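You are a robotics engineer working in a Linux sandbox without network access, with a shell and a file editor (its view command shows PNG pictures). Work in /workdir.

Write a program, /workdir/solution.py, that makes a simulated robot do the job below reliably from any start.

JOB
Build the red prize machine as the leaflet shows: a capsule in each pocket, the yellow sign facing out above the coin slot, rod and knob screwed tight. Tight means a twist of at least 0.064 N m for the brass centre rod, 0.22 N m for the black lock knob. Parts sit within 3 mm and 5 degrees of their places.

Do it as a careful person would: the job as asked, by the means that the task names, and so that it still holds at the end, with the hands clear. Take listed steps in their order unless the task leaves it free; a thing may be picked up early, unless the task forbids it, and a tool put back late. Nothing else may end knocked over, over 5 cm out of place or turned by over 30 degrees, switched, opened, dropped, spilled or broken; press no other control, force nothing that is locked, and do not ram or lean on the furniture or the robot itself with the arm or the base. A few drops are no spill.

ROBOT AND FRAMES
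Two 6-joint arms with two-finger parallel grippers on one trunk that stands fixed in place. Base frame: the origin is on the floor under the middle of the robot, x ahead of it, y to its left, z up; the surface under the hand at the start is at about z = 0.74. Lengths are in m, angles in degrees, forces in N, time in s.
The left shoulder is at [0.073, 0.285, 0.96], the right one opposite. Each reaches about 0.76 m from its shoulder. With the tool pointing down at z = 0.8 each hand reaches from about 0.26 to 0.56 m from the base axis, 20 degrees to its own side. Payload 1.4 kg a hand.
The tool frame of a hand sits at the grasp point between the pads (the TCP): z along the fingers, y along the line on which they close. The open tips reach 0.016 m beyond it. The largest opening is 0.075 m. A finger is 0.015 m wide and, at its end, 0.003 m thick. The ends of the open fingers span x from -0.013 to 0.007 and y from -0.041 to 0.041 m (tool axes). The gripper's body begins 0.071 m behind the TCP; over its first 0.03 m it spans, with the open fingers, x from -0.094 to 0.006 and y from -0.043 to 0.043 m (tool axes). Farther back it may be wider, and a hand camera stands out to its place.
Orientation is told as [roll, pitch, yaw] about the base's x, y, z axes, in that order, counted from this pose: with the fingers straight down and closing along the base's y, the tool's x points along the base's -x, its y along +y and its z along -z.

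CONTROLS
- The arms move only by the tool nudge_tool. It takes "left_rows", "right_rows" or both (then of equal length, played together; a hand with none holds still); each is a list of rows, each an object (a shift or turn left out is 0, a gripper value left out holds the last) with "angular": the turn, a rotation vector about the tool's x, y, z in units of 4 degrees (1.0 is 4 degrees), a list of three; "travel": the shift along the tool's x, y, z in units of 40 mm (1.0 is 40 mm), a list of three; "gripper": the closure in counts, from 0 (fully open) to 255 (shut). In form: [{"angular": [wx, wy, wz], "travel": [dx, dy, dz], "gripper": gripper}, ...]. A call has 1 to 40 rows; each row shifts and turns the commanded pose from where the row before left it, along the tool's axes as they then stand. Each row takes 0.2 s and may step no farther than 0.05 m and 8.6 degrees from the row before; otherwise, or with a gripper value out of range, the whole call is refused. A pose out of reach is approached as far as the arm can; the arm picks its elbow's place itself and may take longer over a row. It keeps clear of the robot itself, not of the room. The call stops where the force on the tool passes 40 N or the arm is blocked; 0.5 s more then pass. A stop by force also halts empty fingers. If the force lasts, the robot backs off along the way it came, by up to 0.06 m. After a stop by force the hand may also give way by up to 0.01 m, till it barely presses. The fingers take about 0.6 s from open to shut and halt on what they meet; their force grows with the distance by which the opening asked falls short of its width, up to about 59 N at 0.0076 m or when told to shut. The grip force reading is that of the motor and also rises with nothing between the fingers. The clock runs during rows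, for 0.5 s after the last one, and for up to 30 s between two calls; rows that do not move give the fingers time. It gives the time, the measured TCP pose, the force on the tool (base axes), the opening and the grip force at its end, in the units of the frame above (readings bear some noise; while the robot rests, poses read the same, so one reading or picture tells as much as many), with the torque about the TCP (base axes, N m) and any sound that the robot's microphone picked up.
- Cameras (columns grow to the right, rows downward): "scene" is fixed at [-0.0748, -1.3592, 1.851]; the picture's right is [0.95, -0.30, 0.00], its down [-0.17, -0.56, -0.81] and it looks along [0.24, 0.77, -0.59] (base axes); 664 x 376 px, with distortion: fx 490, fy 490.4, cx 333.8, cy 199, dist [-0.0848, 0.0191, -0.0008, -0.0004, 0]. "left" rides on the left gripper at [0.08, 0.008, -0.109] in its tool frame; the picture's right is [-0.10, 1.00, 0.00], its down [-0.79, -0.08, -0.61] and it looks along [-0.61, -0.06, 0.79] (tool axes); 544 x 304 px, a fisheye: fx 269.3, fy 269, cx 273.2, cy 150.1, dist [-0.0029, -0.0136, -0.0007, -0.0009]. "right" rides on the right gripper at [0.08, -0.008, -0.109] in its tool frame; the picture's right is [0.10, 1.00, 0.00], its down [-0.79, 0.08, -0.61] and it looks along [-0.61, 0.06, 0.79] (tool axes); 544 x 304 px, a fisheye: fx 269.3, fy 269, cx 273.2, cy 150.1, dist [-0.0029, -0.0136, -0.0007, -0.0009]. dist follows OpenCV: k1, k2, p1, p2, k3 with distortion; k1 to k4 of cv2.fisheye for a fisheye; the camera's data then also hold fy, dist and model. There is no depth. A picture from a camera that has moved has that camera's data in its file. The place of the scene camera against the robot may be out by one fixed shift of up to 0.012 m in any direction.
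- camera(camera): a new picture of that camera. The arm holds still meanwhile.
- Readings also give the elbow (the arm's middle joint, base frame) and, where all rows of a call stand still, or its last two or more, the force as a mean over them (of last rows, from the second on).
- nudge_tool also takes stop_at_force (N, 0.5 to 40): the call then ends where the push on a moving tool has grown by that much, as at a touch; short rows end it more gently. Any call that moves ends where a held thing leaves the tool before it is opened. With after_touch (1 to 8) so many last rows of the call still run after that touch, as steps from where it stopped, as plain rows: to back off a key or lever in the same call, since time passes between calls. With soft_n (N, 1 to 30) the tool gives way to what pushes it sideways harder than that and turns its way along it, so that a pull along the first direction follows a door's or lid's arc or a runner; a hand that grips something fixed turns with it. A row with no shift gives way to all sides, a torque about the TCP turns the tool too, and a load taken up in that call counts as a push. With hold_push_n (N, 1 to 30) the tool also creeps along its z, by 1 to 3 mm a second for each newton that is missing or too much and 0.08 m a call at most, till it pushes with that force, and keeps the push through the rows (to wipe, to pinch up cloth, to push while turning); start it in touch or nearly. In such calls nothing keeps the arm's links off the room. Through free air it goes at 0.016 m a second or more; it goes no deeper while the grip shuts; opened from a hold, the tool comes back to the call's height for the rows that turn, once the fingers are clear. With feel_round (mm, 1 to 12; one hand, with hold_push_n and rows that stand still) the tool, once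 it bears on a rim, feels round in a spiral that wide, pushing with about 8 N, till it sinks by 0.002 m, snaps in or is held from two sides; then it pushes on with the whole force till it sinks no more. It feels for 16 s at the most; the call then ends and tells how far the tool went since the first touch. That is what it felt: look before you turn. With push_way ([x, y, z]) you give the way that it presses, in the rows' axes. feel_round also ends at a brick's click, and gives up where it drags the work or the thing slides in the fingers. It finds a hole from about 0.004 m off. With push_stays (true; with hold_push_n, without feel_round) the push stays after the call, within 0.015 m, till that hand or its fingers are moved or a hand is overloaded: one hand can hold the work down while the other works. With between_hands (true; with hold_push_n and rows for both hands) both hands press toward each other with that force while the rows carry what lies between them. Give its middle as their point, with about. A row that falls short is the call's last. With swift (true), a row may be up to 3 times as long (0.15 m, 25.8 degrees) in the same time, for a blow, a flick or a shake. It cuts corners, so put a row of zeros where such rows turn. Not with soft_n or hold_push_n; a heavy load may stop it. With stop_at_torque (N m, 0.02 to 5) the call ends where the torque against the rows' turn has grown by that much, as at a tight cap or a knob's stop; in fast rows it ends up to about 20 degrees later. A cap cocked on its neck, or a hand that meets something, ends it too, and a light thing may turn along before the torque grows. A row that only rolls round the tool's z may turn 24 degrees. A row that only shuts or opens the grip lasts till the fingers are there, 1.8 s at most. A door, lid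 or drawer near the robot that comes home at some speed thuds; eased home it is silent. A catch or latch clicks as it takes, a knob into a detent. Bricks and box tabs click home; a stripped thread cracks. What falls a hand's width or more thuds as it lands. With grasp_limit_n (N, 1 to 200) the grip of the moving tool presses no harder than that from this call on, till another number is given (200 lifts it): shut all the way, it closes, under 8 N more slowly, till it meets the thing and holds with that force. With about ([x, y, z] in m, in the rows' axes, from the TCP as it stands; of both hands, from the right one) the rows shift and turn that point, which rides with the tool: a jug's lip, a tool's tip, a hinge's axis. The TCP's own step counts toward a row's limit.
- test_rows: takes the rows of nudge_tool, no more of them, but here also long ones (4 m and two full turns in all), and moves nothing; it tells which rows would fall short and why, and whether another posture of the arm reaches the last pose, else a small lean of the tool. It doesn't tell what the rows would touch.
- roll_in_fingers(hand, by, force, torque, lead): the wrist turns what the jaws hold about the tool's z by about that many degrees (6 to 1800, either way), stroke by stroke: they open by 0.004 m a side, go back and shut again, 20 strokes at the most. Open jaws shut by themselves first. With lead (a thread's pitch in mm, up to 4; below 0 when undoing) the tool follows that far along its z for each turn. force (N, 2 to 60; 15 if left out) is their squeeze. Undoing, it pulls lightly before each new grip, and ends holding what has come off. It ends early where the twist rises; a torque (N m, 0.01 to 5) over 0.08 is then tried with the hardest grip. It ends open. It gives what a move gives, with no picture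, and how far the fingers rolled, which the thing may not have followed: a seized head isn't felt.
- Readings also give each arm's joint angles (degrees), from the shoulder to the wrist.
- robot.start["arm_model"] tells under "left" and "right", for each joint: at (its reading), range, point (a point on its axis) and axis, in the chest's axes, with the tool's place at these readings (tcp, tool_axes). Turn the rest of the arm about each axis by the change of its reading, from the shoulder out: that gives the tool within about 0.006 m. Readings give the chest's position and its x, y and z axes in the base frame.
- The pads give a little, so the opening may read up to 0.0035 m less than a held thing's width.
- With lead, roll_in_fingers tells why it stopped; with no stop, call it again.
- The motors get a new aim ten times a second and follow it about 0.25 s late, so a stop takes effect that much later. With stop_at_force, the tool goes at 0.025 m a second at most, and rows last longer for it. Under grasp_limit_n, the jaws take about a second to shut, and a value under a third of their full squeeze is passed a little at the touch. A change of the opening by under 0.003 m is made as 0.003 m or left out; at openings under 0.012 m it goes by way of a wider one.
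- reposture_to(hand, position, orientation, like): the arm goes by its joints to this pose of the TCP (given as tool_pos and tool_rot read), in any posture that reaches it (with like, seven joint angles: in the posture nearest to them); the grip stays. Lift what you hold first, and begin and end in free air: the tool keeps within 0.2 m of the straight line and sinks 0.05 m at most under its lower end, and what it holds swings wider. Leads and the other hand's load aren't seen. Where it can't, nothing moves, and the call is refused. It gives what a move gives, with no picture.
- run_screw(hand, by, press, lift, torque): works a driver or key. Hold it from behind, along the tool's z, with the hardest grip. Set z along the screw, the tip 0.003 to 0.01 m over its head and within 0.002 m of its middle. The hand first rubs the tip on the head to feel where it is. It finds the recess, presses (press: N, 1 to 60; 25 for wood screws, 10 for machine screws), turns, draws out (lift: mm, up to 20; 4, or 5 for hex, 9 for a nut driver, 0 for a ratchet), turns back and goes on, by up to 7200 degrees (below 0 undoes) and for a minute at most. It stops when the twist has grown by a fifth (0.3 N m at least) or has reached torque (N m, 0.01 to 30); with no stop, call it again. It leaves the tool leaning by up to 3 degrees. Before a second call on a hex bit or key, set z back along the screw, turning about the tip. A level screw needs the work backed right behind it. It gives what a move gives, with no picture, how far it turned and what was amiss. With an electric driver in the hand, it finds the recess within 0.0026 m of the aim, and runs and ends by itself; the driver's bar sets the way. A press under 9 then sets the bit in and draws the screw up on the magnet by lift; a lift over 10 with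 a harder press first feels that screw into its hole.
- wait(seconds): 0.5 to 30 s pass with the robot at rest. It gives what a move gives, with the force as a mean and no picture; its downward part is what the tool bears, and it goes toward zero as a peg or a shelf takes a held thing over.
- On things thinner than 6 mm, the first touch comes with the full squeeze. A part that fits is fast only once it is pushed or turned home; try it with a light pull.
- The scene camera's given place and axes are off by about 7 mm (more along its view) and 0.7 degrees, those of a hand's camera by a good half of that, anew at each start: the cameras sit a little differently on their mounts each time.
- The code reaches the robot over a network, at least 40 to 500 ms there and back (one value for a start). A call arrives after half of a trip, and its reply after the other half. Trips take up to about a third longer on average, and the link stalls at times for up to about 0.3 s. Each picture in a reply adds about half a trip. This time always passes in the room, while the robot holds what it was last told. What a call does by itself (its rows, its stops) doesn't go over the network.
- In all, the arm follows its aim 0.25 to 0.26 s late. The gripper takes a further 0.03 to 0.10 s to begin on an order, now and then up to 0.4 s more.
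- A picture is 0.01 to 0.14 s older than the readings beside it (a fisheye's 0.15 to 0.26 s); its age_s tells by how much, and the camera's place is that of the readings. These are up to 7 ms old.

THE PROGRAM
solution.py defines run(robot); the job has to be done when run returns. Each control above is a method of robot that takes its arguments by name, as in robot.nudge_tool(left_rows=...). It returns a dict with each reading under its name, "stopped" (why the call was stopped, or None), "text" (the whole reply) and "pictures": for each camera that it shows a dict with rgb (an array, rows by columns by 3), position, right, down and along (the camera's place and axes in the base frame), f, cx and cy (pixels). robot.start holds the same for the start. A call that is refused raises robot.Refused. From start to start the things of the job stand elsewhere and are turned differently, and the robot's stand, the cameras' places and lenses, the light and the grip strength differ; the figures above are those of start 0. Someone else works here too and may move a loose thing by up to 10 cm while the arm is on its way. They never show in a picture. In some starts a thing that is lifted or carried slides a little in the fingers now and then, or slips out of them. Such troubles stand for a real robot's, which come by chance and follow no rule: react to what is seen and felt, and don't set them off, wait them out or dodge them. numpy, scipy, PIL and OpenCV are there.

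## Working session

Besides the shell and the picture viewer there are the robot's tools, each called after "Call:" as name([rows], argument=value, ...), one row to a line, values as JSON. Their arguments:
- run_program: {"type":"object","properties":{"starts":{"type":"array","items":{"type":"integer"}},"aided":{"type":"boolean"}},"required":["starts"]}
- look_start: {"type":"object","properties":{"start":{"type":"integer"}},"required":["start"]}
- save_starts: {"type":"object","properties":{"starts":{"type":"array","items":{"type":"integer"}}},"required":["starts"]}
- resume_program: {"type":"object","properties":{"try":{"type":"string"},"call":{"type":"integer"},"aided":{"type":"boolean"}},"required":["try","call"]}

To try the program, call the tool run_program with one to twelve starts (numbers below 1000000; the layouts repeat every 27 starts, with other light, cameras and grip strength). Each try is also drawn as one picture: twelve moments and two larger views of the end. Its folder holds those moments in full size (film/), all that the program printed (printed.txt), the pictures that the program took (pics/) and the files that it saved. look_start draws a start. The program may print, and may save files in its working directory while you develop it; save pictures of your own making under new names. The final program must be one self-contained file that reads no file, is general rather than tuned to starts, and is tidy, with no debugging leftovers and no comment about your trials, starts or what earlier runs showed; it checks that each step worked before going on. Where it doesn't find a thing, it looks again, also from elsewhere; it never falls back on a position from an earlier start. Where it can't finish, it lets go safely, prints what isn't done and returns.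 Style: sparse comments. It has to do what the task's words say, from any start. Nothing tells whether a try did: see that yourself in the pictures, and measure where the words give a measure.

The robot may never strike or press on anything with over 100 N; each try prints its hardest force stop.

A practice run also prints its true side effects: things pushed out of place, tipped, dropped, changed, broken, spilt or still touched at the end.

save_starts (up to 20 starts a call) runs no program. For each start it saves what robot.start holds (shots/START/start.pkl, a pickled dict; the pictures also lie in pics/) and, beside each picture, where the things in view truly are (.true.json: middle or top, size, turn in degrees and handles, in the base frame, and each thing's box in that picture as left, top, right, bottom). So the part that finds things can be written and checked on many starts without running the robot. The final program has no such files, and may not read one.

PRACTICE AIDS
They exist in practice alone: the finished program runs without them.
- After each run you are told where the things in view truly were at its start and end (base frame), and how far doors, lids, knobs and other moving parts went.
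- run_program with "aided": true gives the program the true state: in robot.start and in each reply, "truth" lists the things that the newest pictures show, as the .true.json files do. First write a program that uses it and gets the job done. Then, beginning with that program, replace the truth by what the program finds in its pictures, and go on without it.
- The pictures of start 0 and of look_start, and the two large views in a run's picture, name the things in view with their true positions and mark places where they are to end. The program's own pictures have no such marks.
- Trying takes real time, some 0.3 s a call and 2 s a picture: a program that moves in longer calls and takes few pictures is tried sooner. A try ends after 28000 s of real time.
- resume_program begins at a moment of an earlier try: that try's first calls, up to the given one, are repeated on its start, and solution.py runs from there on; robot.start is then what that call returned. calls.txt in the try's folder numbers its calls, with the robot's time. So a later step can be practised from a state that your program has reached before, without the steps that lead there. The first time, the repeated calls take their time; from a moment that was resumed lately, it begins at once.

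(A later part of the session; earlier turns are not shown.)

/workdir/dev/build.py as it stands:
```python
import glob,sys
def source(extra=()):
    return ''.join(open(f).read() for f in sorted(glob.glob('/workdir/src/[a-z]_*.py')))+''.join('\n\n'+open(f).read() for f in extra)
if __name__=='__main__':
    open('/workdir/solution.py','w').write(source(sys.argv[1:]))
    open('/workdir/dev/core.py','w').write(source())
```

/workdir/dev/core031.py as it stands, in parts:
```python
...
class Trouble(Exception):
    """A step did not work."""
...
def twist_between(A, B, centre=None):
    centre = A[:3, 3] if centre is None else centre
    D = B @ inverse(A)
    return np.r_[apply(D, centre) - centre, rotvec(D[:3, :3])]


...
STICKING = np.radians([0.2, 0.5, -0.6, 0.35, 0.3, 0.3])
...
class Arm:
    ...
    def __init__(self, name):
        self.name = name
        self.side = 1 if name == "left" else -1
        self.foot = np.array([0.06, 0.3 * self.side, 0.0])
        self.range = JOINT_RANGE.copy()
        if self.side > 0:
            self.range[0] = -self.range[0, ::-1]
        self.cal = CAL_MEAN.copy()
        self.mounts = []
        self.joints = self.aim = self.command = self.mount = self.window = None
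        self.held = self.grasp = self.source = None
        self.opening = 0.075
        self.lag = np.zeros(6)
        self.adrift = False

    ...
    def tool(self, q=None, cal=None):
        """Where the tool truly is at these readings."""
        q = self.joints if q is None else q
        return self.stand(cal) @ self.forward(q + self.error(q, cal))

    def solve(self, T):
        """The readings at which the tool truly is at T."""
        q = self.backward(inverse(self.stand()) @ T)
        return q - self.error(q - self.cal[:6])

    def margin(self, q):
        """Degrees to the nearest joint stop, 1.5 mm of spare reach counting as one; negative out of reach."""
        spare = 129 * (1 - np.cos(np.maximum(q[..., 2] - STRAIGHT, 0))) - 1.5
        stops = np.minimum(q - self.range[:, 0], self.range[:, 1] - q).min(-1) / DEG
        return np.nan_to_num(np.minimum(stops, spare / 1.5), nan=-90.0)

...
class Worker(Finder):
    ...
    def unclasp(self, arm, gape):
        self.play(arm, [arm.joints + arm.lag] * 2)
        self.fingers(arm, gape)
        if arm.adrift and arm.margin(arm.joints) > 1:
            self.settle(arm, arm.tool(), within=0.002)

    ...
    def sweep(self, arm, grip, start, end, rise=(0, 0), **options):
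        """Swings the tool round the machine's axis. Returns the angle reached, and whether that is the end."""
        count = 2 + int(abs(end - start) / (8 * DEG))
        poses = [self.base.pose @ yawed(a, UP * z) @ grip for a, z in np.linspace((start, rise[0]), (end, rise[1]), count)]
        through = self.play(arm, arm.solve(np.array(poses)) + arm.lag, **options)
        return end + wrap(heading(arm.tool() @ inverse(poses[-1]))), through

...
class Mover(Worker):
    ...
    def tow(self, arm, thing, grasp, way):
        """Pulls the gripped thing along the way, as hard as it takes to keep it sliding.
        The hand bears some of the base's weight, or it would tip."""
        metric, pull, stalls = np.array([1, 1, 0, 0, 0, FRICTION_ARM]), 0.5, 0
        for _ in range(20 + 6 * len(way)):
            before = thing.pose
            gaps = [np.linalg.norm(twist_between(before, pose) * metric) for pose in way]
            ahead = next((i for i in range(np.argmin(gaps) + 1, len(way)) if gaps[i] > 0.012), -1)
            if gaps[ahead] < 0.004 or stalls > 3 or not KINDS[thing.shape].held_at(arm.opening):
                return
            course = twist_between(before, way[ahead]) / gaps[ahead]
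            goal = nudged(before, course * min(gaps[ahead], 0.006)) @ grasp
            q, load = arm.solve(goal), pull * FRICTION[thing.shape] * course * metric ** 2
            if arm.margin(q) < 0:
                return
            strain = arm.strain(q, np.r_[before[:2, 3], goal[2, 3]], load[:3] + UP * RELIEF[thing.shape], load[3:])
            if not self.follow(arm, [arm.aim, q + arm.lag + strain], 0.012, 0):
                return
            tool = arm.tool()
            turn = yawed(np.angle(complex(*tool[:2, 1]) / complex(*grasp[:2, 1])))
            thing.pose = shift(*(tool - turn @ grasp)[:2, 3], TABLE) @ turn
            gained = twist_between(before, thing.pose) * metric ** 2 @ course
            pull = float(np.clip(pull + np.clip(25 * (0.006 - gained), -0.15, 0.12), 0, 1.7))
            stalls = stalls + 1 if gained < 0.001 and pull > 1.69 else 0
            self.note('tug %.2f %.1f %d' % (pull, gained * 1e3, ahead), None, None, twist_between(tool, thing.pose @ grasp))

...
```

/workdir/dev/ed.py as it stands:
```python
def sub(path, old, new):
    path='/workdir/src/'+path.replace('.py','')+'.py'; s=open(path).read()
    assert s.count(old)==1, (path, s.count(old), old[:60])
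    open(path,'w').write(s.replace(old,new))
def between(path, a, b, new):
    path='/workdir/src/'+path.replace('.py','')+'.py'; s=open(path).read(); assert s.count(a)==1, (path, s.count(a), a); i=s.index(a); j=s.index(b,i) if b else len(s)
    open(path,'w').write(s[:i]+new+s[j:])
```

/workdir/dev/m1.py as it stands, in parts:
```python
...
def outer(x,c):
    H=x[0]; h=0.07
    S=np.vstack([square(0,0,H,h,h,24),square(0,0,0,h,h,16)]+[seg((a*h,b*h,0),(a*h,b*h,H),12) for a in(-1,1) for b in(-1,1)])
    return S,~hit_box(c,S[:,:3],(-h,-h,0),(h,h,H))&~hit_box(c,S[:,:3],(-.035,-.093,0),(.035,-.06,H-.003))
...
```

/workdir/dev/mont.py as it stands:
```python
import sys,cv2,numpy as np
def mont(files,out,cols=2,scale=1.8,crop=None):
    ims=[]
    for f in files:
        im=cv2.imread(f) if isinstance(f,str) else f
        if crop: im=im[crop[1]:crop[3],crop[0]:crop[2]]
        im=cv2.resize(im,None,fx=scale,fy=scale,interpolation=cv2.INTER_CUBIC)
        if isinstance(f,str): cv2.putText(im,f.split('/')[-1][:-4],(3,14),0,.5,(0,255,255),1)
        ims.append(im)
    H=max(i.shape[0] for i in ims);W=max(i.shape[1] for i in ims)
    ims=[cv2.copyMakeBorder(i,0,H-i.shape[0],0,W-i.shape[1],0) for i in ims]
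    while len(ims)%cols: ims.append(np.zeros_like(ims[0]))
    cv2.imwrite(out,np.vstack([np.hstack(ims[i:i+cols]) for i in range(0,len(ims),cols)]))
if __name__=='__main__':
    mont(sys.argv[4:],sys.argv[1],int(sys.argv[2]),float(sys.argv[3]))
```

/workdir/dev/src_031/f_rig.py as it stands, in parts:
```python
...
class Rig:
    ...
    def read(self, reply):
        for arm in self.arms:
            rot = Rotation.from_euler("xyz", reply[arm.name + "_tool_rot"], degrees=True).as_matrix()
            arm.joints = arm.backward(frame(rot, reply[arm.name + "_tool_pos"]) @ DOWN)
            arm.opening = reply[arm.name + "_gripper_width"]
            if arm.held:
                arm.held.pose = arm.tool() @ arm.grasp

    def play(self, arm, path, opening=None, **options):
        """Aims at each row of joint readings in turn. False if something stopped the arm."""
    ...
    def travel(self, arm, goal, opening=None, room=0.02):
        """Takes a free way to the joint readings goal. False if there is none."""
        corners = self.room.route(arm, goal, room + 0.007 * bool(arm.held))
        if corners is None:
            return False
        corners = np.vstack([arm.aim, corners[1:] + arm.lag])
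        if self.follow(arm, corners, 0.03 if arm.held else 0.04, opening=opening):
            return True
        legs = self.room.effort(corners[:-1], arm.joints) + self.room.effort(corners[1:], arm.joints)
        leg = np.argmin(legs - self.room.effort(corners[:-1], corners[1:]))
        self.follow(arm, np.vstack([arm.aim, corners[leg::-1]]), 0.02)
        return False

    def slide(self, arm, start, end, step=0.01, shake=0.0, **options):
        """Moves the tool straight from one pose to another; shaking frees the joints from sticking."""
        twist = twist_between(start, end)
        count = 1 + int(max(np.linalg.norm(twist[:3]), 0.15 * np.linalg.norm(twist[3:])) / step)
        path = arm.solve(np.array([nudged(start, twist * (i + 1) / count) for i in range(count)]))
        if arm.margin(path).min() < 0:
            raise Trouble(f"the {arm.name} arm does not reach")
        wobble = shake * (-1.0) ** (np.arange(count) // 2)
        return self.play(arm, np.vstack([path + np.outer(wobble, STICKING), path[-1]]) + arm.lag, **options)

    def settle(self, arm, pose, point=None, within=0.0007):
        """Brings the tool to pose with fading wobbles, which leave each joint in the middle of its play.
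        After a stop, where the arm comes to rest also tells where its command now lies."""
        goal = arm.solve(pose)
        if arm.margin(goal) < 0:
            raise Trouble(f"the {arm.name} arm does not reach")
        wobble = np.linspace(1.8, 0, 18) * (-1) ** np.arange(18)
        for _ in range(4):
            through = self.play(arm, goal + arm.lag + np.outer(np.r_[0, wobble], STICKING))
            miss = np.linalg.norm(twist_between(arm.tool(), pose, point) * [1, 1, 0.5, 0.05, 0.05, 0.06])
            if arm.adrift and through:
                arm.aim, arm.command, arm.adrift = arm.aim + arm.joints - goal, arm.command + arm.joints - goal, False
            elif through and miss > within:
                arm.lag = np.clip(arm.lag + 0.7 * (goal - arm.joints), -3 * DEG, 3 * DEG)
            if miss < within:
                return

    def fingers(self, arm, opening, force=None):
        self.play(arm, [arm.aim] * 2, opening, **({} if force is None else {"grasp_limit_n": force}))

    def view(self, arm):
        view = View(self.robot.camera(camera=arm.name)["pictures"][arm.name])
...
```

```bash
cd /workdir && cat src/c_vis.py
```

```text
# ---------------------------------------------------------------- shapes

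def line(a, b, step=0.004):
    """Edge samples: rows of a point and the edge's direction."""
    a, b = np.array(a, float), np.array(b, float)
    n = max(2, round(np.linalg.norm(b - a) / step))
    along = (np.arange(n)[:, None] + 1) / (n + 1)
    return np.hstack([a + (b - a) * along, np.tile(unit(b - a), (n, 1))])


def outline(corners, step=0.004):
    return np.vstack([line(a, b, step) for a, b in zip(corners, corners[1:] + corners[:1])])


def rectangle(hx, hy, z, step=0.004, x=0.0, y=0.0):
    return outline([(x - hx, y - hy, z), (x + hx, y - hy, z), (x + hx, y + hy, z), (x - hx, y + hy, z)], step)


def uprights(hx, hy, z0, z1, step=0.004):
    return np.vstack([line((x, y, z0), (x, y, z1), step) for x in (-hx, hx) for y in (-hy, hy)])


def circle(radius, z, step=0.003, x=0.0, y=0.0):
    a = np.linspace(0, 2 * math.pi, max(8, round(2 * math.pi * radius / step)), endpoint=False)
    return np.c_[x + radius * np.cos(a), y + radius * np.sin(a), z + 0 * a, -np.sin(a), np.cos(a), 0 * a]


class Box:
    def __init__(self, hx, hy, z0, z1, x=0.0, y=0.0, clear=False):
        self.centre = np.array([x, y, (z0 + z1) / 2])
        self.half = np.array([hx, hy, (z1 - z0) / 2])
        self.clear = clear

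    def distance(self, points):
        d = np.abs(points - self.centre) - self.half
        return np.linalg.norm(np.maximum(d, 0), axis=-1) + np.minimum(d.max(-1), 0)

    def hides(self, eye, points, grow):
        d = points - eye
        d[np.abs(d) < 1e-9] = 1e-9
        a, b = (self.centre - self.half - grow - eye) / d, (self.centre + self.half + grow - eye) / d
        near, far = np.minimum(a, b).max(1), np.maximum(a, b).min(1)
        return (near < far) & (near < 1) & (far > 0)

    def contour(self, eye):
        return np.zeros((0, 6))

    def skin(self):
        steps = [np.linspace(-1, 1, 2 + int(h / 0.008)) for h in self.half]
        grid = np.array(list(itertools.product(*steps)))
        return self.centre + self.half * grid[(np.abs(grid) > 0.999).sum(1) > 1]


class Cylinder:
    def __init__(self, radius, z0, z1, sides=True, clear=False):
        self.radius, self.z0, self.z1, self.sides, self.clear = radius, z0, z1, sides, clear

    def distance(self, points):
        d = np.stack([np.hypot(points[..., 0], points[..., 1]) - self.radius,
                      np.maximum(self.z0 - points[..., 2], points[..., 2] - self.z1)], -1)
        return np.linalg.norm(np.maximum(d, 0), axis=-1) + np.minimum(d.max(-1), 0)

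    def hides(self, eye, points, grow):
        d = points - eye
        d[np.abs(d) < 1e-9] = 1e-9
        a, b = (d[:, :2] ** 2).sum(1), d[:, :2] @ eye[:2]
        disc = b * b - a * (eye[:2] @ eye[:2] - (self.radius + grow) ** 2)
        root = np.sqrt(np.maximum(disc, 0))
        low, high = (self.z0 - grow - eye[2]) / d[:, 2], (self.z1 + grow - eye[2]) / d[:, 2]
        near = np.maximum((-b - root) / a, np.minimum(low, high))
        far = np.minimum((-b + root) / a, np.maximum(low, high))
        return (disc > 0) & (near < far) & (near < 1) & (far > 0)

    def contour(self, eye):
        """The two lines along which the cylinder's side shows against what lies behind it."""
        away = math.hypot(eye[0], eye[1])
        if not self.sides:
            return np.zeros((0, 6))
        half = math.acos(min(1.0, self.radius / (away + 1e-9)))
        ends = [self.radius * np.array([math.cos(a), math.sin(a)])
                for a in math.atan2(eye[1], eye[0]) + np.array([-half, half])]
        return np.vstack([line((*e, self.z0), (*e, self.z1), 0.003) for e in ends])

    def skin(self):
        levels = np.linspace(self.z0, self.z1, 2 + int((self.z1 - self.z0) / 0.02))
        return np.vstack([circle(self.radius, z, 0.014)[:, :3] for z in levels])


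class Ball:
    def __init__(self, radius, z, clear=False):
        self.radius, self.centre, self.clear = radius, UP * z, clear

    def distance(self, points):
        return np.linalg.norm(points - self.centre, axis=-1) - self.radius

    def hides(self, eye, points, grow):
        d = points - eye
        return self.distance(eye + d * (d @ (self.centre - eye) / (d * d).sum(1)).clip(0, 1)[:, None]) < grow

    def contour(self, eye):
        ray = eye - self.centre
        near = self.radius * min(1.0, self.radius / np.linalg.norm(ray))
        rot = about(2, math.atan2(ray[1], ray[0])) @ about(1, math.acos(unit(ray)[2]))
        ring = circle(math.sqrt(self.radius ** 2 - near ** 2), near, 0.002)
        return np.hstack([ring[:, :3] @ rot.T + self.centre, ring[:, 3:] @ rot.T])

    def skin(self):
        return np.vstack([circle(self.radius * math.cos(a), self.radius * math.sin(a), 0.014)[:, :3] + self.centre
                          for a in (0.6, math.pi / 2)])


class Shape:
    """Edges that show in pictures, and solids that hide them and must not be hit.
    With a tint, the edges of its opaque solids count only next to that colour."""

    def __init__(self, name, edges, solids, weight=0.0, tint=None):
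        self.name, self.edges, self.solids, self.weight, self.tint = name, np.vstack(edges), solids, weight, tint
        self.skin = np.vstack([solid.skin() for solid in solids])
        self.middle = (self.skin.min(0) + self.skin.max(0)) / 2
        self.size = np.linalg.norm(self.skin - self.middle, axis=1).max()
        self.height = self.skin[:, 2].max()
        rim = np.unique((self.skin * [1, 1, 0]).round(3), axis=0)
        self.foot = np.vstack([rim, 0.6 * rim[::3], 0.25 * rim[::8]])


class Body:
    """A thing on the table, or one that rides in a holder; seat is its pose there, slot the first one."""

    def __init__(self, shape, seat=None, holder=None):
        self.name, self.shape, self.holder = shape.name, shape, holder
        self.seat = self.slot = seat

    @property
    def pose(self):
        return self.holder.pose @ self.seat if self.holder else self.seat

    @pose.setter
    def pose(self, pose):
        self.seat = inverse(self.holder.pose) @ pose if self.holder else pose

    @property
    def pos(self):
        return self.pose[:3, 3]

    @property
    def middle(self):
        return apply(self.pose, self.shape.middle)

    @property
    def skin(self):
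        return apply(self.pose, self.shape.skin)

    def distance(self, points):
        local = apply(inverse(self.pose), points)
        return np.min([solid.distance(local) for solid in self.shape.solids], axis=0)

    def hides(self, eye, points, grow):
        back = inverse(self.pose)
        eye, points = apply(back, eye), apply(back, points)
        hidden = np.zeros(len(points), bool)
        for solid in self.shape.solids:
            if not solid.clear:
                hidden |= solid.hides(eye, points, grow)
            elif isinstance(solid, Box) and abs(unit(eye - solid.centre)[1]) < 0.15:
                hidden |= solid.hides(eye, points, 0.0007)  # seen edge on, a pane is a mirror
        return hidden


# ---------------------------------------------------------------- pictures

class View:
    """A picture with its camera. Hand pictures also know the arm and what it hides."""

    def __init__(self, picture):
        self.rgb = picture["rgb"]
        self.image = cv2.GaussianBlur(self.rgb.astype(np.float32), (0, 0), 0.6)
        u, _, v = np.linalg.svd(np.array([picture["right"], picture["down"], picture["along"]]).T)
        self.pose = frame(u @ v, picture["position"])
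        self.focal = np.array([picture["f"], picture["fy"]])
        self.centre = np.array([picture["cx"], picture["cy"]])
        self.dist = np.array(picture["dist"])
        self.fisheye = picture["model"] == "fisheye"
        rows, cols = np.indices(self.rgb.shape[:2])
        rim = 1.06 * self.focal[0] if self.fisheye else np.inf
        self.blind = (np.hypot(cols - self.centre[0], rows - self.centre[1]) > rim).astype(np.uint8)
        self.arm = self.joints = self.hues = None

    @property
    def eye(self):
        return self.pose[:3, 3]

    def pixels(self, local):
        r = np.hypot(local[..., 0], local[..., 1]) + 1e-12
        k = self.dist
        if self.fisheye:
            t = np.minimum(np.arctan2(r, local[..., 2]), 1.5)
            bent = t * (1 + t * t * (k[0] + t * t * (k[1] + t * t * (k[2] + t * t * k[3]))))
        else:
            t = np.minimum(r / np.maximum(local[..., 2], 1e-6), 1.5)
            bent = t * (1 + t * t * (k[0] + t * t * k[1]))
        return local[..., :2] * (bent / r)[..., None] * self.focal + self.centre

    def project(self, points):
        return self.pixels((points - self.eye) @ self.pose[:3, :3])

    def blot(self, pieces, balls, grow):
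        """Marks as hidden what lies behind convex pieces and balls."""
        mask = np.zeros_like(self.blind)
        for piece in pieces:
            local = (piece - self.eye) @ self.pose[:3, :3]
            if local[:, 2].min() > 0.005:
                cv2.fillConvexPoly(mask, cv2.convexHull(self.pixels(local).round().astype(np.int32)), 1)
        for ball in balls:
            local = (ball[:3] - self.eye) @ self.pose[:3, :3]
            if local[2] > 0.005:
                radius = 1.1 * self.focal[0] * ball[3] / np.linalg.norm(local)
                cv2.circle(mask, self.pixels(local).round().astype(int).tolist(), int(radius), 1, -1)
        self.blind |= cv2.dilate(mask, cv2.getStructuringElement(cv2.MORPH_ELLIPSE, (2 * grow + 1,) * 2))

    def shows(self, uv):
        rows, cols = self.blind.shape
        u, v = np.round(uv[..., 0]).astype(int), np.round(uv[..., 1]).astype(int)
        inside = (u > 2) & (u < cols - 3) & (v > 2) & (v < rows - 3)
        return inside & (self.blind[v.clip(0, rows - 1), u.clip(0, cols - 1)] == 0)

    def sees(self, points, bodies=(), own=None):
        seen = self.shows(self.project(points))
        rays = points - self.eye
        depth = np.linalg.norm(rays, axis=1)
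        for body in bodies:
            offset = body.middle - self.eye
            if (offset @ offset - (rays @ offset / depth) ** 2).min() < (body.shape.size + 0.03) ** 2:
                seen &= ~body.hides(self.eye, points, -0.0003)
        if own is not None:
            seen &= ~own.hides(self.eye, points, -0.0003)
        return seen

    def colours(self, uv, image=None):
        grid = uv.reshape(-1, uv.shape[-2], 2).astype(np.float32)
        out = cv2.remap(self.image if image is None else image, grid, None, cv2.INTER_CUBIC,
                        borderMode=cv2.BORDER_REPLICATE)
        return out.reshape(uv.shape[:-1] + out.shape[2:])


class Trace:
    """A body's visible edge samples in a view, each with the picture's contrast across it."""
    STEP = 0.5

    def __init__(self, view, body, others):
        self.view, self.body = view, body
        eye = apply(inverse(body.pose), view.eye)
        samples = np.vstack([body.shape.edges] + [s.contour(eye) for s in body.shape.solids])
        points, tangents = apply(body.pose, samples[:, :3]), samples[:, 3:] @ body.pose[:3, :3].T
        uv = view.project(points)
        run = view.project(points + 1e-4 * tangents) - uv
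        scale = 1e-4 * view.focal[0] / np.linalg.norm(points - view.eye, axis=1)
        keep = view.sees(points, [b for b in others if b is not body], body)
        keep &= np.linalg.norm(run, axis=1) > 0.15 * scale
        self.local, self.points, self.uv, self.run = samples[keep, :3], points[keep], uv[keep], unit(run[keep])
        self.normal = self.run[:, ::-1] * [1, -1]
        self.count = int(keep.sum())
        self.slope = np.stack([((view.project(self.points + 1e-5 * axis) - self.uv) * self.normal).sum(1)
                               for axis in np.eye(3)], 1) / 1e-5

    def motion(self, centre):
        """Pixels across each edge for a twist of the body about centre."""
        return np.hstack([self.slope, np.cross(self.points - centre, self.slope)])

    def scan(self, reach):
        offsets = np.arange(-reach - 1, reach + 1) * self.STEP
        offsets = np.r_[offsets, offsets[-1] + self.STEP]
        middle = self.uv[:, None] + offsets[None, :, None] * self.normal[:, None]
        before, on, after = (self.view.colours(middle + a * self.run[:, None]) for a in (-1, 0, 1))
        mean = (before + on + after) / 3
        across = np.linalg.norm(mean[:, 2:] - mean[:, :-2], axis=-1)
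        lengthwise = np.linalg.norm(after - before, axis=-1)[:, 1:-1] / 2
        contrast = np.maximum(across - lengthwise, 0) / (1.5 + 0.015 * mean[:, 1:-1].mean(-1))
        a, b, c = across[:, :-2], across[:, 1:-1], across[:, 2:]
        self.peaks = np.zeros(across.shape, np.float32)
        self.peaks[:, 1:-1] = (b >= a) & (b > c)
        self.peaks *= contrast ** 2 / (contrast ** 2 + 4) * self.view.shows(middle[:, 1:-1])
        shape = self.body.shape
        if shape.tint:
            opaque = np.min([s.distance(self.local) for s in shape.solids if not s.clear], axis=0) < 0.0006
            self.peaks[opaque] *= cv2.dilate(shape.tint(mean), np.ones((1, 7), np.uint8))[opaque, 1:-1]
        self.places = np.tile(offsets[1:-1], (self.count, 1))
        self.places[:, 1:-1] += np.clip(0.5 * (a - c) / np.minimum(a - 2 * b + c, -1e-6), -1, 1) * self.STEP


def sift(peaks, motion, rng, draws=600):
    """Cross-entropy search for the unit-normal step that lays most samples on edges."""
    count, dof = motion.shape
    reach = peaks.shape[1] // 2
    rows = np.arange(count)[:, None] * peaks.shape[1]
    mean, root = np.zeros(dof), np.eye(dof)
    motion = (motion / Trace.STEP).astype(np.float32)
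    for _ in range(14):
        blur = max(1.2, 0.3 * float(np.sqrt(((motion @ root) ** 2).sum(1).mean())))
        kernel = np.exp(-0.5 * (np.arange(-int(3 * blur), int(3 * blur) + 1) / blur) ** 2)
        field = 1 - np.exp(-1.5 * cv2.filter2D(peaks, -1, kernel[None], borderType=cv2.BORDER_CONSTANT))
        field[:, [0, -1]] = 0
        steps = mean + rng.standard_normal((draws, dof)) @ root.T
        index = (motion @ steps.T.astype(np.float32) + reach + 0.5).clip(0, 2 * reach).astype(np.int32)
        score = field.ravel()[rows + index].sum(0) - 0.4 * (steps ** 2).sum(1)
        best = steps[np.argsort(-score)[:draws // 12]]
        mean = best.mean(0)
        root = np.linalg.cholesky(0.8 * np.cov(best.T).reshape(dof, dof) + 0.2 * root @ root.T)
        if blur == 1.2 and np.sqrt(((motion @ root) ** 2).sum(1).mean()) < 1.5:
            break
    return mean


def pull(peaks, places, moved, width):
    """For each sample: how far its edge is, and how surely it has one."""
    gap = places - moved[:, None]
    weight = peaks * np.exp(-0.5 * (gap / width) ** 2)
    total = weight.sum(1)
    return (weight * gap).sum(1) / (total + 1e-9), total / (total + 0.15)


class Fit:
    """Moves cameras and bodies, each within its one-sigma twists, till the edges match.

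    free maps a view or a body to its twists about its eye or middle. Bodies that are
    seen but not free stand still and so hold the cameras."""
    NOISE = 0.9

    def __init__(self, views, bodies, free, others=(), seed=0):
        self.views, self.bodies = views, bodies
        self.others = list(dict.fromkeys(list(bodies) + list(others)))
        self.items = {}
        dof = 0
        for item, twists in free.items():
            twists = twists[:, np.abs(twists).sum(0) > 0]
            if twists.shape[1] > 6:
                twists = np.linalg.cholesky(twists @ twists.T)
            centre = (item.eye if isinstance(item, View) else item.middle).copy()
            self.items[item] = (slice(dof, dof + twists.shape[1]), twists, centre, item.pose.copy())
            dof += twists.shape[1]
        self.state = np.zeros(dof)
        self.cov = np.eye(dof)
        self.traces = []
        rng = np.random.default_rng(seed)
        for search in (True, False):
            self.round(rng if search else None)

    def round(self, rng):
        self.traces = [t for t in (Trace(v, b, self.others) for v in self.views for b in self.bodies) if t.count > 2]
        if not self.traces:
            return
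        motion = np.vstack([self.motion(trace) for trace in self.traces])
        reach = 8 if rng is None else int(np.clip(3 * np.linalg.norm(motion, axis=1).max() + 2, 4, 45) / Trace.STEP)
        for trace in self.traces:
            trace.scan(reach)
        peaks, places = (np.vstack([getattr(t, name) for t in self.traces]) for name in ("peaks", "places"))
        step = np.zeros(len(self.state))
        if rng is not None and len(step):
            some = slice(None, None, 1 + len(peaks) // 500)
            step = sift(peaks[some], motion[some], rng)
        for width in (1.2, 0.9, 0.7, 0.6, 0.5, 0.5):
            gap, sure = pull(peaks, places, motion @ step, width)
            weighted = motion.T * sure / self.NOISE ** 2
            self.cov = np.linalg.inv(weighted @ motion + np.eye(len(step)))
            step = step + self.cov @ (weighted @ gap - self.state - step)
        self.state += step
        for item, (span, twists, centre, start) in self.items.items():
            item.pose = nudged(start, twists @ self.state[span], centre)
        ends = np.cumsum([t.count for t in self.traces])[:-1]
        for trace, s, g in zip(self.traces, np.split(sure, ends), np.split(gap, ends)):
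            trace.sure, trace.gap = s, g

    def motion(self, trace):
        rows = np.zeros((trace.count, len(self.state)))
        for item, sign in ((trace.body, 1), (trace.body.holder, 1), (trace.view, -1)):
            if item in self.items:
                span, twists, centre, _ = self.items[item]
                rows[:, span] = sign * trace.motion(centre + (twists @ self.state[span])[:3]) @ twists
        return rows

    def support(self, body, view=None):
        """The share of the body's visible samples that lie on an edge, and how many these are."""
        sure = [t.sure for t in self.traces if body in (t.body, t.body.holder) and view in (None, t.view)]
        sure = np.concatenate(sure) if sure else np.zeros(1)
        return float(sure.mean() / 0.85), float(sure.sum() / 0.85)

    def score(self, body):
        """How far the samples that lie on an edge outnumber half of all."""
        share, count = self.support(body)
        return count * (1 - 0.5 / max(share, 0.1))

    def shows(self, body, share=0.5, count=15):
        return all(np.greater(self.support(body), (share, count)))

    def undo(self):
        for item, (_, _, _, start) in self.items.items():
            item.pose = start
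```

```bash
cd /workdir && cat src/e_room.py && sed -n 1,40p src/c_wfind.py
```

```text
# ---------------------------------------------------------------- free space

LEAFLET_END = -0.25


class Room:
    """What stands on the table, and ways for the arms between it."""

    def __init__(self, arms):
        self.arms = arms
        self.bodies = []
        self.floor, self.wall, self.bounds = TABLE + 0.145, 0.66, None
        self.rng = np.random.default_rng(1)

    def stake_out(self):
        """The things all stand on the table and before the leaflet, so the space between them is safe."""
        points = np.vstack([body.skin for body in self.bodies])
        self.floor, self.wall = TABLE, points[points[:, 1] > LEAFLET_END, 0].max() + 0.03
        self.bounds = points[:, :2].min(0) - 0.03, points[:, :2].max(0) + 0.03

    def elbowroom(self, outlines, points, bounded=True):
        """How far points on the table are from these outlines and from the bounds."""
        step, (low, high) = 0.0025, self.bounds
        xs, ys = np.meshgrid(*(np.arange(a, b, step) for a, b in zip(low, high)))
        free = (np.pad(((xs < self.wall - 0.01) | (ys < LEAFLET_END))[1:-1, 1:-1], 1) | (not bounded)).astype(np.uint8)
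        for outline in outlines:
            cv2.fillConvexPoly(free, cv2.convexHull(((outline[:, :2] - low) / step).round().astype(np.int32)), 0)
        cells = ((points[..., :2] - low) / step).round().astype(int).clip(0, np.array(free.shape[::-1]) - 1)
        return cv2.distanceTransform(free, cv2.DIST_L2, 5)[cells[..., 1], cells[..., 0]] * step

    def other(self, arm):
        return next(a for a in self.arms if a is not arm)

    def standing(self, but=()):
        held = [arm.held for arm in self.arms]
        return [b for b in self.bodies if b not in held and b not in but]

    def gaps(self, balls, bodies, far=0.06):
        """For each row of balls, the least distance to the bodies."""
        flat = balls.reshape(-1, 4)
        gaps = np.full(len(flat), far)
        for body in bodies:
            offset = flat[:, :3] - body.middle
            near = np.flatnonzero(np.einsum("ij,ij->i", offset, offset) < (body.shape.size + gaps + flat[:, 3]) ** 2)
            if len(near):
                gaps[near] = np.minimum(gaps[near], body.distance(flat[near, :3]) - flat[near, 3])
        return gaps.reshape(balls.shape[:-1]).min(-1)

    def clearance(self, arm, q, opening=None, but=(), loaded=True, alone=False):
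        """The room left round the arm, with what it holds, at each row of joint readings."""
        q = np.atleast_2d(q)
        opening = arm.opening if opening is None else opening
        hand = [finger_points(opening), HAND_BALLS]
        if loaded and arm.held:
            skin = apply(arm.grasp, arm.held.shape.skin)
            hand.append(np.c_[skin, np.zeros(len(skin))])
        balls = np.concatenate([carried(arm.tool(q), np.vstack(hand)), link_balls(arm, q)[:, 3:]], 1)
        room = np.minimum(self.gaps(balls, self.standing(but) + [STAND]), (balls[..., 2] - balls[..., 3]).min(1) - self.floor)
        wall = self.wall + 0.3 * (balls[..., 2] - TABLE) + 2 * np.maximum(LEAFLET_END - balls[..., 1], 0)
        room = np.minimum(room, (wall - balls[..., 0] - balls[..., 3]).min(1))
        shoulder, elbow = np.moveaxis(arm.chain(q)[1][:, :2, None], 1, 0)
        offsets, bone = balls[:, :-8, :3] - shoulder, unit(elbow - shoulder)
        offsets = offsets - bone * (offsets * bone).sum(-1, keepdims=True).clip(-0.03, UPPER_ARM)
        room = np.minimum(room, (np.linalg.norm(offsets, axis=-1) - balls[:, :-8, 3]).min(1) - 0.05)
        other = self.other(arm)
        if not alone:
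            mine, theirs = rough_balls(arm, q, opening), rough_balls(other, other.joints, other.opening)
            if loaded and arm.held:
                mine = np.concatenate([mine, carried(arm.tool(q), hand[2][::4])], 1)
            squares = (mine[..., :3] ** 2).sum(-1)[..., None] + (theirs[:, :3] ** 2).sum(1) - 2 * mine[..., :3] @ theirs[:, :3].T
            apart = np.sqrt(np.maximum(squares, 0)) - mine[..., 3:] - theirs[:, 3]
            room = np.minimum(room, apart.min((1, 2)) - 0.02)
            if other.held:
                room = np.minimum(room, self.gaps(balls, [other.held]))
        return room

    def between(self, arm, a, b, step=0.012):
        return np.linspace(a, b, 2 + int(self.effort(a, b) / step))

    @staticmethod
    def effort(a, b):
        return np.linalg.norm((b - a) * [0.45, 0.4, 0.35, 0.22, 0.2, 0.1], axis=-1)

    def passable(self, arm, a, b, wanted):
        """Whether the straight way in joint space is free; wanted(q) is the room asked for."""
        way = self.between(arm, a, b)[1:-1]
        for some in (way[2::5], np.delete(way, np.s_[2::5], 0)):
            if len(some) and (self.clearance(arm, some) < wanted(some)).any():
                return False
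        return True

    def route(self, arm, goal, room):
        """Joint readings to pass through on a way to goal that leaves this much room, or None."""
        ends = np.array([arm.joints, goal])
        tight = np.minimum(self.clearance(arm, ends), room) - 0.002

        def wanted(q):
            return np.minimum((tight + 0.25 * self.effort(q[:, None], ends)).min(1), room)

        if self.passable(arm, *ends, wanted):
            return ends
        tools = arm.tool(ends)
        nodes = [arm.solve(shift(z=z) @ T @ shift(z=-back)) for T in tools for z in (0, 0.03, 0.07, 0.12) for back in (0, 0.04)]
        blend = self.rng.uniform(-0.1, 1.1, (120, 1))
        nodes += list(ends[0] + (ends[1] - ends[0]) * blend + [0, -0.15, -0.15, 0, 0, 0]
                      + self.rng.normal(0, 1, (120, 6)) * [0.25, 0.25, 0.25, 0.3, 0.2, 0.3])
        nodes = np.array(nodes)
        nodes = nodes[arm.margin(nodes) > 3]
        nodes = np.vstack([ends, nodes[self.clearance(arm, nodes) > wanted(nodes)][:70]])
        cost = self.effort(nodes[:, None], nodes[None]) + 0.03
        checked = {(0, 1): False}
        cost[0, 1] = cost[1, 0] = np.inf
        while len(checked) < 250:
            before = dijkstra(cost, indices=0, return_predecessors=True)[1]
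            if before[1] < 0:
                return None
            chain = [1]
            while chain[-1]:
                chain.append(before[chain[-1]])
            for a, b in zip(chain, chain[1:]):
                key = (min(a, b), max(a, b))
                if key not in checked:
                    checked[key] = self.passable(arm, nodes[a], nodes[b], wanted)
                if not checked[key]:
                    cost[a, b] = cost[b, a] = np.inf
                    break
            else:
                return nodes[chain[::-1]]
        return None

    def outlooks(self, arm, target, distance, elevation, stray, count):
        """Joint readings from which the camera has target near the spot above the fingers, and the camera's poses."""
        draw = self.rng.uniform
        rays = about(2, draw(-math.pi, math.pi, count)) @ about(1, math.pi / 2 + draw(*elevation, count) * DEG)
        off = about(1, draw(-stray, stray, count) * DEG) @ about(0, -draw(13 - stray / 3, 18, count) * DEG)
        cameras = np.tile(np.eye(4), (count, 1, 1))
        cameras[:, :3, :3] = rays @ about(2, draw(-math.pi, math.pi, count)) @ off
        cameras[:, :3, 3] = target - rays[..., 2] * draw(*distance, (count, 1))
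        q = arm.solve(cameras @ inverse(arm.lens()))
        good = arm.margin(q) > 6
        return q[good], cameras[good]

    def exposed(self, arm, eye, points, but=()):
        """The share of points that neither the things nor the other arm hide from eye."""
        other = self.other(arm)
        balls = rough_balls(other, other.joints, other.opening)
        rays, offsets = points - eye, balls[:, :3] - eye
        along = unit(rays) @ offsets.T
        hidden = (((offsets ** 2).sum(1) - along ** 2 < balls[:, 3] ** 2) & (along > 0)
                  & (along < np.linalg.norm(rays, axis=1)[:, None])).any(1)
        for body in self.standing(but):
            if np.linalg.norm(body.middle - points.mean(0)) < 0.3:
                hidden |= body.hides(eye, points, -0.0005)
        return 1 - hidden.mean()


# ---------------------------------------------------------------- searching pictures

GREY, SHADOW, WHITE, DARK, BLACK, RED, WOOD, YELLOW, GOLD, BLUE = range(10)
PALETTE = np.array([(1, 1, 1), (0.68, 0.68, 0.68), (1.38, 1.36, 1.33), (0.42, 0.42, 0.4), (0.17, 0.17, 0.17),
                    (1.35, 0.52, 0.47), (1.03, 0.83, 0.58), (1.42, 1.17, 0.68), (0.76, 0.54, 0.08), (0.27, 0.52, 0.68)])


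def redness(rgb):
    r, g, b = np.moveaxis(rgb, -1, 0)
    return np.clip(((r - np.maximum(g, b)) / (r + 25) - 0.22) / 0.15, 0, 1) * (g - b < 0.45 * (r - b))


def blueness(rgb):
    r, _, b = np.moveaxis(rgb, -1, 0)
    return np.clip(((b - r) / (b + 25) - 0.2) / 0.15, 0, 1)


def yellowness(rgb):
    _, g, b = np.moveaxis(rgb, -1, 0)
    return np.clip(((g - b) / (g + 25) - 0.2) / 0.15, 0, 1)


def table_grid(step, x=(0.18, 0.86), y=(-0.62, 0.62)):
    xs, ys = np.meshgrid(np.arange(*x, step), np.arange(*y, step), indexing="ij")
    return np.stack([xs, ys, np.full(xs.shape, TABLE)], -1)


def hues(view):
    """Each pixel's share in each colour of the palette, judged against the table's grey."""
    def tones(rgb):
        total = rgb.sum(-1) + 0.3
        return np.stack([0.8 * np.log(total), 6 * (rgb[..., 0] - rgb[..., 1]) / total,
                         6 * (rgb[..., 1] - rgb[..., 2]) / total], -1).astype(np.float32)

    if view.hues is None:
        uv = view.project(table_grid(0.015, (0.36, 0.68), (-0.48, 0.48)).reshape(1, -1, 3))
        plain = view.colours(uv)[view.shows(uv)]
        plain = plain[np.ptp(plain, axis=1) < 0.25 * plain.max(1)]
```

```bash
cd /workdir && cat dev/devlib.py dev/y1.py dev/insp.py dev/ol.py; ls runs | tail -15
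```

```text
# ---- dev only
import pickle, time, sys, traceback, copyreg, io
np.set_printoptions(suppress=True, linewidth=200, precision=2)
MMDEG = np.repeat([1e3, 1 / DEG], 3)
class Spy:
    def __init__(s, robot, n=0):
        s.r = robot; s.start = robot.start; s.Refused = robot.Refused; s.n = n; s.truth = {}; s.last = robot.start; s.note(robot.start)
    def note(s, rep):
        t = rep.get('truth')
        if t: s.truth = t['things'] if isinstance(t, dict) else t
    def __getattr__(s, k):
        f = getattr(s.r, k)
        def g(**kw):
            s.n += 1
            rep = f(**kw); s.note(rep)
            if k != 'camera':
                s.last = rep
                ex = [l for l in rep['text'].split('\n') if l and not l.startswith(('left_', 'right_', 'chest', 'time', 'truth', 'left joints', 'right joints'))]
                if ex or rep['stopped']: print(f'  #{s.n}', k, (' | '.join(ex)).replace('; the commanded pose is now the measured one', '')[:200])
            return rep
        return g
SHAPES = {k: v for k, v in globals().items() if isinstance(v, Shape)}
class P_(pickle.Pickler):
    def persistent_id(s, o):
        if isinstance(o, Spy): return ('spy', 0)
        if isinstance(o, Shape):
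            for k, v in SHAPES.items():
                if v is o: return ('shape', k)
        if isinstance(o, type) and globals().get(o.__name__) is o: return ('cls', o.__name__)
    def reducer_override(s, o):
        if type(o) is View: return copyreg._reconstructor, (View, object, None), {**o.__dict__, 'rgb': None, 'image': None, 'hues': None, 'blind': None, 'png': cv2.imencode('.png', o.blind)[1].tobytes()}
        if globals().get(type(o).__name__) is type(o) and not isinstance(o, (Spy, BaseException)) and hasattr(o, '__dict__'): return copyreg._reconstructor, (type(o), object, None), o.__dict__
        return NotImplemented
class U_(pickle.Unpickler):
    spy = None
    def persistent_load(s, p): return s.spy if p[0] == 'spy' else globals()[p[1]]
def vset_(s, d):
    s.__dict__.update(d); s.blind = cv2.imdecode(np.frombuffer(d['png'], np.uint8), 0)
View.__setstate__ = vset_
_view = Rig.view
def view_(self, arm):
    v = _view(self, arm); v.n = self.robot.n
    return v
Rig.view = view_
def dump(o, name):
    with open(name, 'wb') as f: P_(f).dump(o)
def undump(name, spy=None):
    u = U_(open(name, 'rb')); u.spy = spy
    return u.load()
def checkpoint(o, spy, tag):
    dump((spy.n, o), f'ck_{tag}.pkl'); print(f'[ck {tag} call {spy.n} t={spy.last["time_s"]:.0f} cpu={time.process_time():.0f}]')
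def restore(robot, path):
    spy = Spy(robot); spy.n, o = undump(path, spy)
    return spy, o
def things(spy, name): return [t for t in spy.truth if name in t['name']]
def tpose(t): 
    T = yawed(t['yaw'] * DEG, (*t['centre'][:2], t['foot_top_z'][0]))
    return T @ shift(y=0.011) if 'base' in t['name'] else T
def paint(fit, name, sc=2):
    ims = []
    for v in fit.views:
        im = cv2.resize(v.rgb[:, :, ::-1], None, fx=sc, fy=sc, interpolation=cv2.INTER_CUBIC)
        for t in fit.traces:
            if t.view is v:
                for u, s in zip(v.project(apply(t.body.pose, t.local)), t.sure): cv2.circle(im, tuple(int(round(a)) for a in (u + .5) * sc - .5), 1, (0, 255, 0) if s > .4 else (255, 0, 255), -1)
        ims.append(im)
    cv2.imwrite(name, np.hstack(ims), [cv2.IMWRITE_JPEG_QUALITY, 80])
def populate(rig, spy, truth):
    G = rig.base.pose @ inverse(tpose([t for t in truth if 'base' in t['name']][0]))
    names = {'wheel': WHEEL, 'capsule': CAPSULE, 'rod': ROD, 'post': POST, 'sign': SIGN, 'plain': PANE, 'lid': LID}
    P = {k: [Body(s, G @ tpose(t)) for t in truth if k in t['name']] for k, s in names.items()}
    mid = lambda L: frame(L[0].pose[:3, :3], np.r_[np.mean([b.pos[:2] for b in L], 0), TABLE])
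    P['prack'] = [Body(POST_RACK, mid(P['post'] + P['rod']))]; P['grack'] = [Body(PANE_RACK, mid(P['sign'] + P['plain']))]; P['tray'] = [Body(TRAY, mid(P['capsule']))]
    P['knob'] = [Body(KNOB, shift(.531, -.381, .74))]
    for L in P.values(): rig.room.bodies += L
    rig.P = P; rig.room.floor = TABLE
def T0truth(n):
    import json
    return json.load(open(f'/workdir/shots/{n}/pics/000_scene.true.json'))['things']

LOG = []
_play = Rig.play
def play_(self, arm, path, opening=None, **kw):
    ok = _play(self, arm, path, opening, **kw)
    LOG.append((self.robot.n, arm.name, np.array(path[-1]), arm.lag.copy(), arm.joints.copy(), self.robot.last[arm.name + '_contact_force'], self.robot.last[arm.name + '_moment'], arm.opening))
    return ok
Rig.play = play_
def note_(self, tag, fit=None, part=None, off=None):
    if not hasattr(self, 'robot'): return
    n = self.robot.n; out = [f'#{n}', tag]
    if tag == 'SNAP': return dump((self, fit), f's{n:04d}.pkl')
    if fit is not None:
        paint(fit, f'f{n:04d}_{tag.split()[0]}.jpg')
        if part is not None: out += [part.name, ' '.join('%.2f/%d' % fit.support(part, v) for v in fit.views)]
    if off is not None: out.append(' '.join('%.1f' % v for v in off * MMDEG))
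    if part is not None and self.robot.truth and things(self.robot, 'base'):
        B = tpose(things(self.robot, 'base')[0]); mine = apply(inverse(self.base.pose), part.middle)
        c = [(np.linalg.norm(apply(inverse(B), t['centre']) - mine), t) for t in self.robot.truth]
        d, t = min(c, key=lambda a: a[0])
        if d < 0.02: out += ['err', ' '.join('%.1f' % v for v in (apply(inverse(B), t['centre']) - mine) * 1e3), 'tilt', t['tilt']]
    print(*out)
Finder.note = note_
def guarded(f):
    def run(robot):
        out = sys.stdout; sys.stdout = open('log.txt', 'w', buffering=1)
        try: f(robot)
        except Exception: traceback.print_exc(limit=-4, file=sys.stdout)
        finally:
            pickle.dump(LOG, open('play.pkl', 'wb')); sys.stdout.close(); sys.stdout = out
            print(*[l[:110] for l in open('log.txt').read().split('\n')[-2:-1]], sep='\n')
    return run

STEPS = 'prepare wheel capsules rod posts panes lid knob'.split()
def steps(rig, spy, names):
    for k in names:
        getattr(rig, k)(); checkpoint(rig, spy, k)
@guarded
def run(robot):
    spy = Spy(robot); rig = Builder(spy)
    steps(rig, spy, STEPS + ['clear_away'])
exec(open('/workdir/dev/ol.py').read())
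class Cam:
    def __init__(s,run): s.pm=picmap(run); s.truth=None
    def camera(s,camera):
        f=s.pm[s.n]; d=json.load(open(f[:-3]+'json')); d['rgb']=cv2.imread(f)[:,:,::-1].copy(); return {'pictures':{camera:d}}
def oview(rig,run,n,P):
    if not isinstance(getattr(rig,'robot',None),Cam): rig.robot=Cam(run)
    rig.robot.n=n
    for a in rig.arms:
        p=[P[m] for m in sorted(P) if m<n and P[m][1]==a.name][-1]; a.joints=p[4]; a.opening=p[-1]
    return rig.view(rig.left if 'left' in rig.robot.pm[n].split('/')[-1] else rig.right)
def nominal(part,rel):
    S={WHEEL:[yawed(a, UP * DECK) for a in QUARTERS],CAPSULE:[yawed(a) @ yawed(b, (POCKET, 0, DECK)) for a in QUARTERS for b in ANY_WAY],ROD:[yawed(0,UP*(DECK+.002))],
       POST:[yawed(a, (x, y, DECK - 0.024)) for x, y in CORNERS for a in QUARTERS],PANE:[w@yawed(a) for w in WALLS for a in (0,math.pi)],SIGN:WALLS[:1],LID:[yawed(a, UP * (DECK + 0.094)) for a in QUARTERS],KNOB:[yawed(0,UP*(DECK+.122))]}[part.shape]
    return min(S,key=lambda s:np.linalg.norm((s-rel)[:2,3])+0.01*np.linalg.norm((s-rel)[:2,:2]))
def cases(tag,names=None):
    for d in sorted(glob.glob(f'/workdir/runs/{tag}*')):
        run=d.split('/')[-1]; P=plays(run); last=None
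        for w in [l.split() for l in open(d+'/log.txt') if l.startswith('#')]:
            if w[1]=='slip': last=int(w[0][1:])
            if w[1]=='fetch': last=None
            if w[1]=='inspect' and last and (names is None or w[2] in names):
                n=int(w[0][1:]); rig,arm,views=snap(run,last); last=None; part=arm.held
                seat=nominal(part,inverse(rig.base.pose)@part.pose); seat=rig.trued(seat,rig.anchors(part,seat))
                arm.held=None; part.holder=rig.base; part.seat=seat
                yield run,n,rig,part,[oview(rig,run,k,P) for k in (n-1,n)],w
# offline loader: exec(open('/workdir/dev/ol.py').read())
import os,sys,glob,json
os.environ['OPENBLAS_NUM_THREADS']='1'
sys.path.insert(0,'/workdir/dev')
import build
exec(compile(open(CORE).read() if 'CORE' in globals() else build.source(),'core','exec')); exec(open('/workdir/dev/devlib.py').read())
Finder.note=lambda *a:None
def picmap(run):
    d=f'/workdir/runs/{run}'
    calls=[int(l.split()[0]) for l in open(d+'/calls.txt') if l.strip().endswith('camera')]
    pics=sorted(glob.glob(d+'/pics/*.png'),key=lambda s:int(s.split('/')[-1].split('_')[0]))[3:]
    return dict(zip(calls,pics))
def revive(v,pm):
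    v.rgb=cv2.imread(pm[v.n])[:,:,::-1].copy(); v.image=cv2.GaussianBlur(v.rgb.astype(np.float32),(0,0),0.6); return v
def plays(run): return {p[0]:p for p in pickle.load(open(f'/workdir/runs/{run}/play.pkl','rb'))}
from mont import mont
_pm={}
def snap(run,n):
    rig,(arm,views)=undump(f'/workdir/runs/{run}/s{n:04d}.pkl')
    if run not in _pm: _pm[run]=picmap(run)
    for v in views: revive(v,_pm[run])
    return rig,arm,views
def zoom(fit,v,centre,half=(60,75),sc=3,dots=True,label=''):
    u=v.project(centre); x0=int(np.clip(u[0]-half[0],0,544-2*half[0])); y0=int(np.clip(u[1]-half[1],0,304-2*half[1]))
    im=cv2.resize(v.rgb[y0:y0+2*half[1],x0:x0+2*half[0],::-1],None,fx=sc,fy=sc,interpolation=cv2.INTER_CUBIC)
    for t in fit.traces if dots else ():
        if t.view is v:
            for p,s in zip(v.project(apply(t.body.pose,t.local)),t.sure): cv2.circle(im,tuple(int(round(a)) for a in (p-[x0,y0]+.5)*sc-.5),1,(0,255,0) if s>.4 else (255,0,255),-1)
    cv2.putText(im,label,(3,14),0,.5,(0,255,255),1)
    return im
029_start0
030_start0
030_start12
031_start59
031_start62
031_start64
031_start66
031_start68
031_start69
031_start70
031_start72
031_start73
031_start74
031_start76
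031_start80
```

```bash
cd /workdir && cat dev/ed.py && grep -n "lag" src/*.py dev/devlib.py | cut -c1-170 && cat > /tmp/e1.py <<'EOF'
exec(open('/workdir/dev/ed.py').read())
sub('b_kin','''        self.lag = np.zeros(6)
''','')
sub('f_rig','corners[1:] + arm.lag]','corners[1:]]')
sub('f_rig','path[-1]]) + arm.lag, **options)','path[-1]]), **options)')
between('f_rig','    def settle(','    def fingers(','''    def settle(self, arm, pose, point=None, within=0.0007):
        """Brings the tool to pose with fading wobbles, which leave each joint in the middle of its play.
        Unless something is in its way, where the arm comes to rest also tells where its command truly lies."""
        goal = arm.solve(pose)
        if arm.margin(goal) < 0:
            raise Trouble(f"the {arm.name} arm does not reach")
        wobble = np.linspace(1.8, 0, 18) * (-1) ** np.arange(18)
        miss, total = np.inf, np.zeros(6)
        for _ in range(4):
            through = self.play(arm, goal + np.outer(np.r_[0, wobble], STICKING))
            before, miss = miss, np.linalg.norm(twist_between(arm.tool(), pose, point) * [1, 1, 0.5, 0.05, 0.05, 0.06])
            blocked = miss > max(0.003, 0.75 * before) and total.any()
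            if not through:
                total[:] = 0
            elif arm.adrift or miss > within:
                drift = -total if blocked else (arm.joints - goal) * (1 if arm.adrift else 0.8)
                arm.aim, arm.command, arm.adrift, total = arm.aim + drift, arm.command + drift, False, total + drift
            if miss < within or blocked:
                return

''')
sub('h_work','''        self.play(arm, [arm.joints + arm.lag] * 2)
        self.fingers''','''        self.play(arm, [arm.joints] * 2)
        self.fingers''')
sub('h_work','[arm.joints + arm.lag] * 2','[arm.joints] * 2')
sub('h_work','arm.solve(np.array(poses)) + arm.lag,','arm.solve(np.array(poses)),')
sub('i_move','q + arm.lag + strain','q + strain')
EOF
python3 /tmp/e1.py; sed -i 's/arm.lag.copy()/np.zeros(6)/' dev/devlib.py; grep -n "lag" src/*.py; sed -n '/def settle/,/def view/p' src/f_rig.py
```

```text
def sub(path, old, new):
    path='/workdir/src/'+path.replace('.py','')+'.py'; s=open(path).read()
    assert s.count(old)==1, (path, s.count(old), old[:60])
    open(path,'w').write(s.replace(old,new))
def between(path, a, b, new):
    path='/workdir/src/'+path.replace('.py','')+'.py'; s=open(path).read(); assert s.count(a)==1, (path, s.count(a), a); i=s.index(a); j=s.index(b,i) if b else len(s)
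    open(path,'w').write(s[:i]+new+s[j:])
src/b_kin.py:43:        self.lag = np.zeros(6)
src/f_rig.py:75:        corners = np.vstack([arm.aim, corners[1:] + arm.lag])
src/f_rig.py:91:        return self.play(arm, np.vstack([path + np.outer(wobble, STICKING), path[-1]]) + arm.lag, **options)
src/f_rig.py:101:            through = self.play(arm, goal + arm.lag + np.outer(np.r_[0, wobble], STICKING))
src/f_rig.py:106:                arm.lag = np.clip(arm.lag + 0.7 * (goal - arm.joints), -3 * DEG, 3 * DEG)
src/h_work.py:203:        self.play(arm, [arm.joints + arm.lag] * 2)
src/h_work.py:364:        self.play(arm, [arm.joints + arm.lag] * 2)
src/h_work.py:397:        through = self.play(arm, arm.solve(np.array(poses)) + arm.lag, **options)
src/i_move.py:135:            if not self.follow(arm, [arm.aim, q + arm.lag + strain], 0.012, 0):
dev/devlib.py:85:    LOG.append((self.robot.n, arm.name, np.array(path[-1]), arm.lag.copy(), arm.joints.copy(), self.robot.last[arm.name + '_contact_force'], self.robot.l
    def settle(self, arm, pose, point=None, within=0.0007):
        """Brings the tool to pose with fading wobbles, which leave each joint in the middle of its play.
        Unless something is in its way, where the arm comes to rest also tells where its command truly lies."""
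        goal = arm.solve(pose)
        if arm.margin(goal) < 0:
            raise Trouble(f"the {arm.name} arm does not reach")
        wobble = np.linspace(1.8, 0, 18) * (-1) ** np.arange(18)
        miss, total = np.inf, np.zeros(6)
        for _ in range(4):
            through = self.play(arm, goal + np.outer(np.r_[0, wobble], STICKING))
            before, miss = miss, np.linalg.norm(twist_between(arm.tool(), pose, point) * [1, 1, 0.5, 0.05, 0.05, 0.06])
            blocked = miss > max(0.003, 0.75 * before) and total.any()
            if not through:
                total[:] = 0
            elif arm.adrift or miss > within:
                drift = -total if blocked else (arm.joints - goal) * (1 if arm.adrift else 0.8)
                arm.aim, arm.command, arm.adrift, total = arm.aim + drift, arm.command + drift, False, total + drift
            if miss < within or blocked:
                return

    def fingers(self, arm, opening, force=None):
        self.play(arm, [arm.aim] * 2, opening, **({} if force is None else {"grasp_limit_n": force}))

    def view(self, arm):
```

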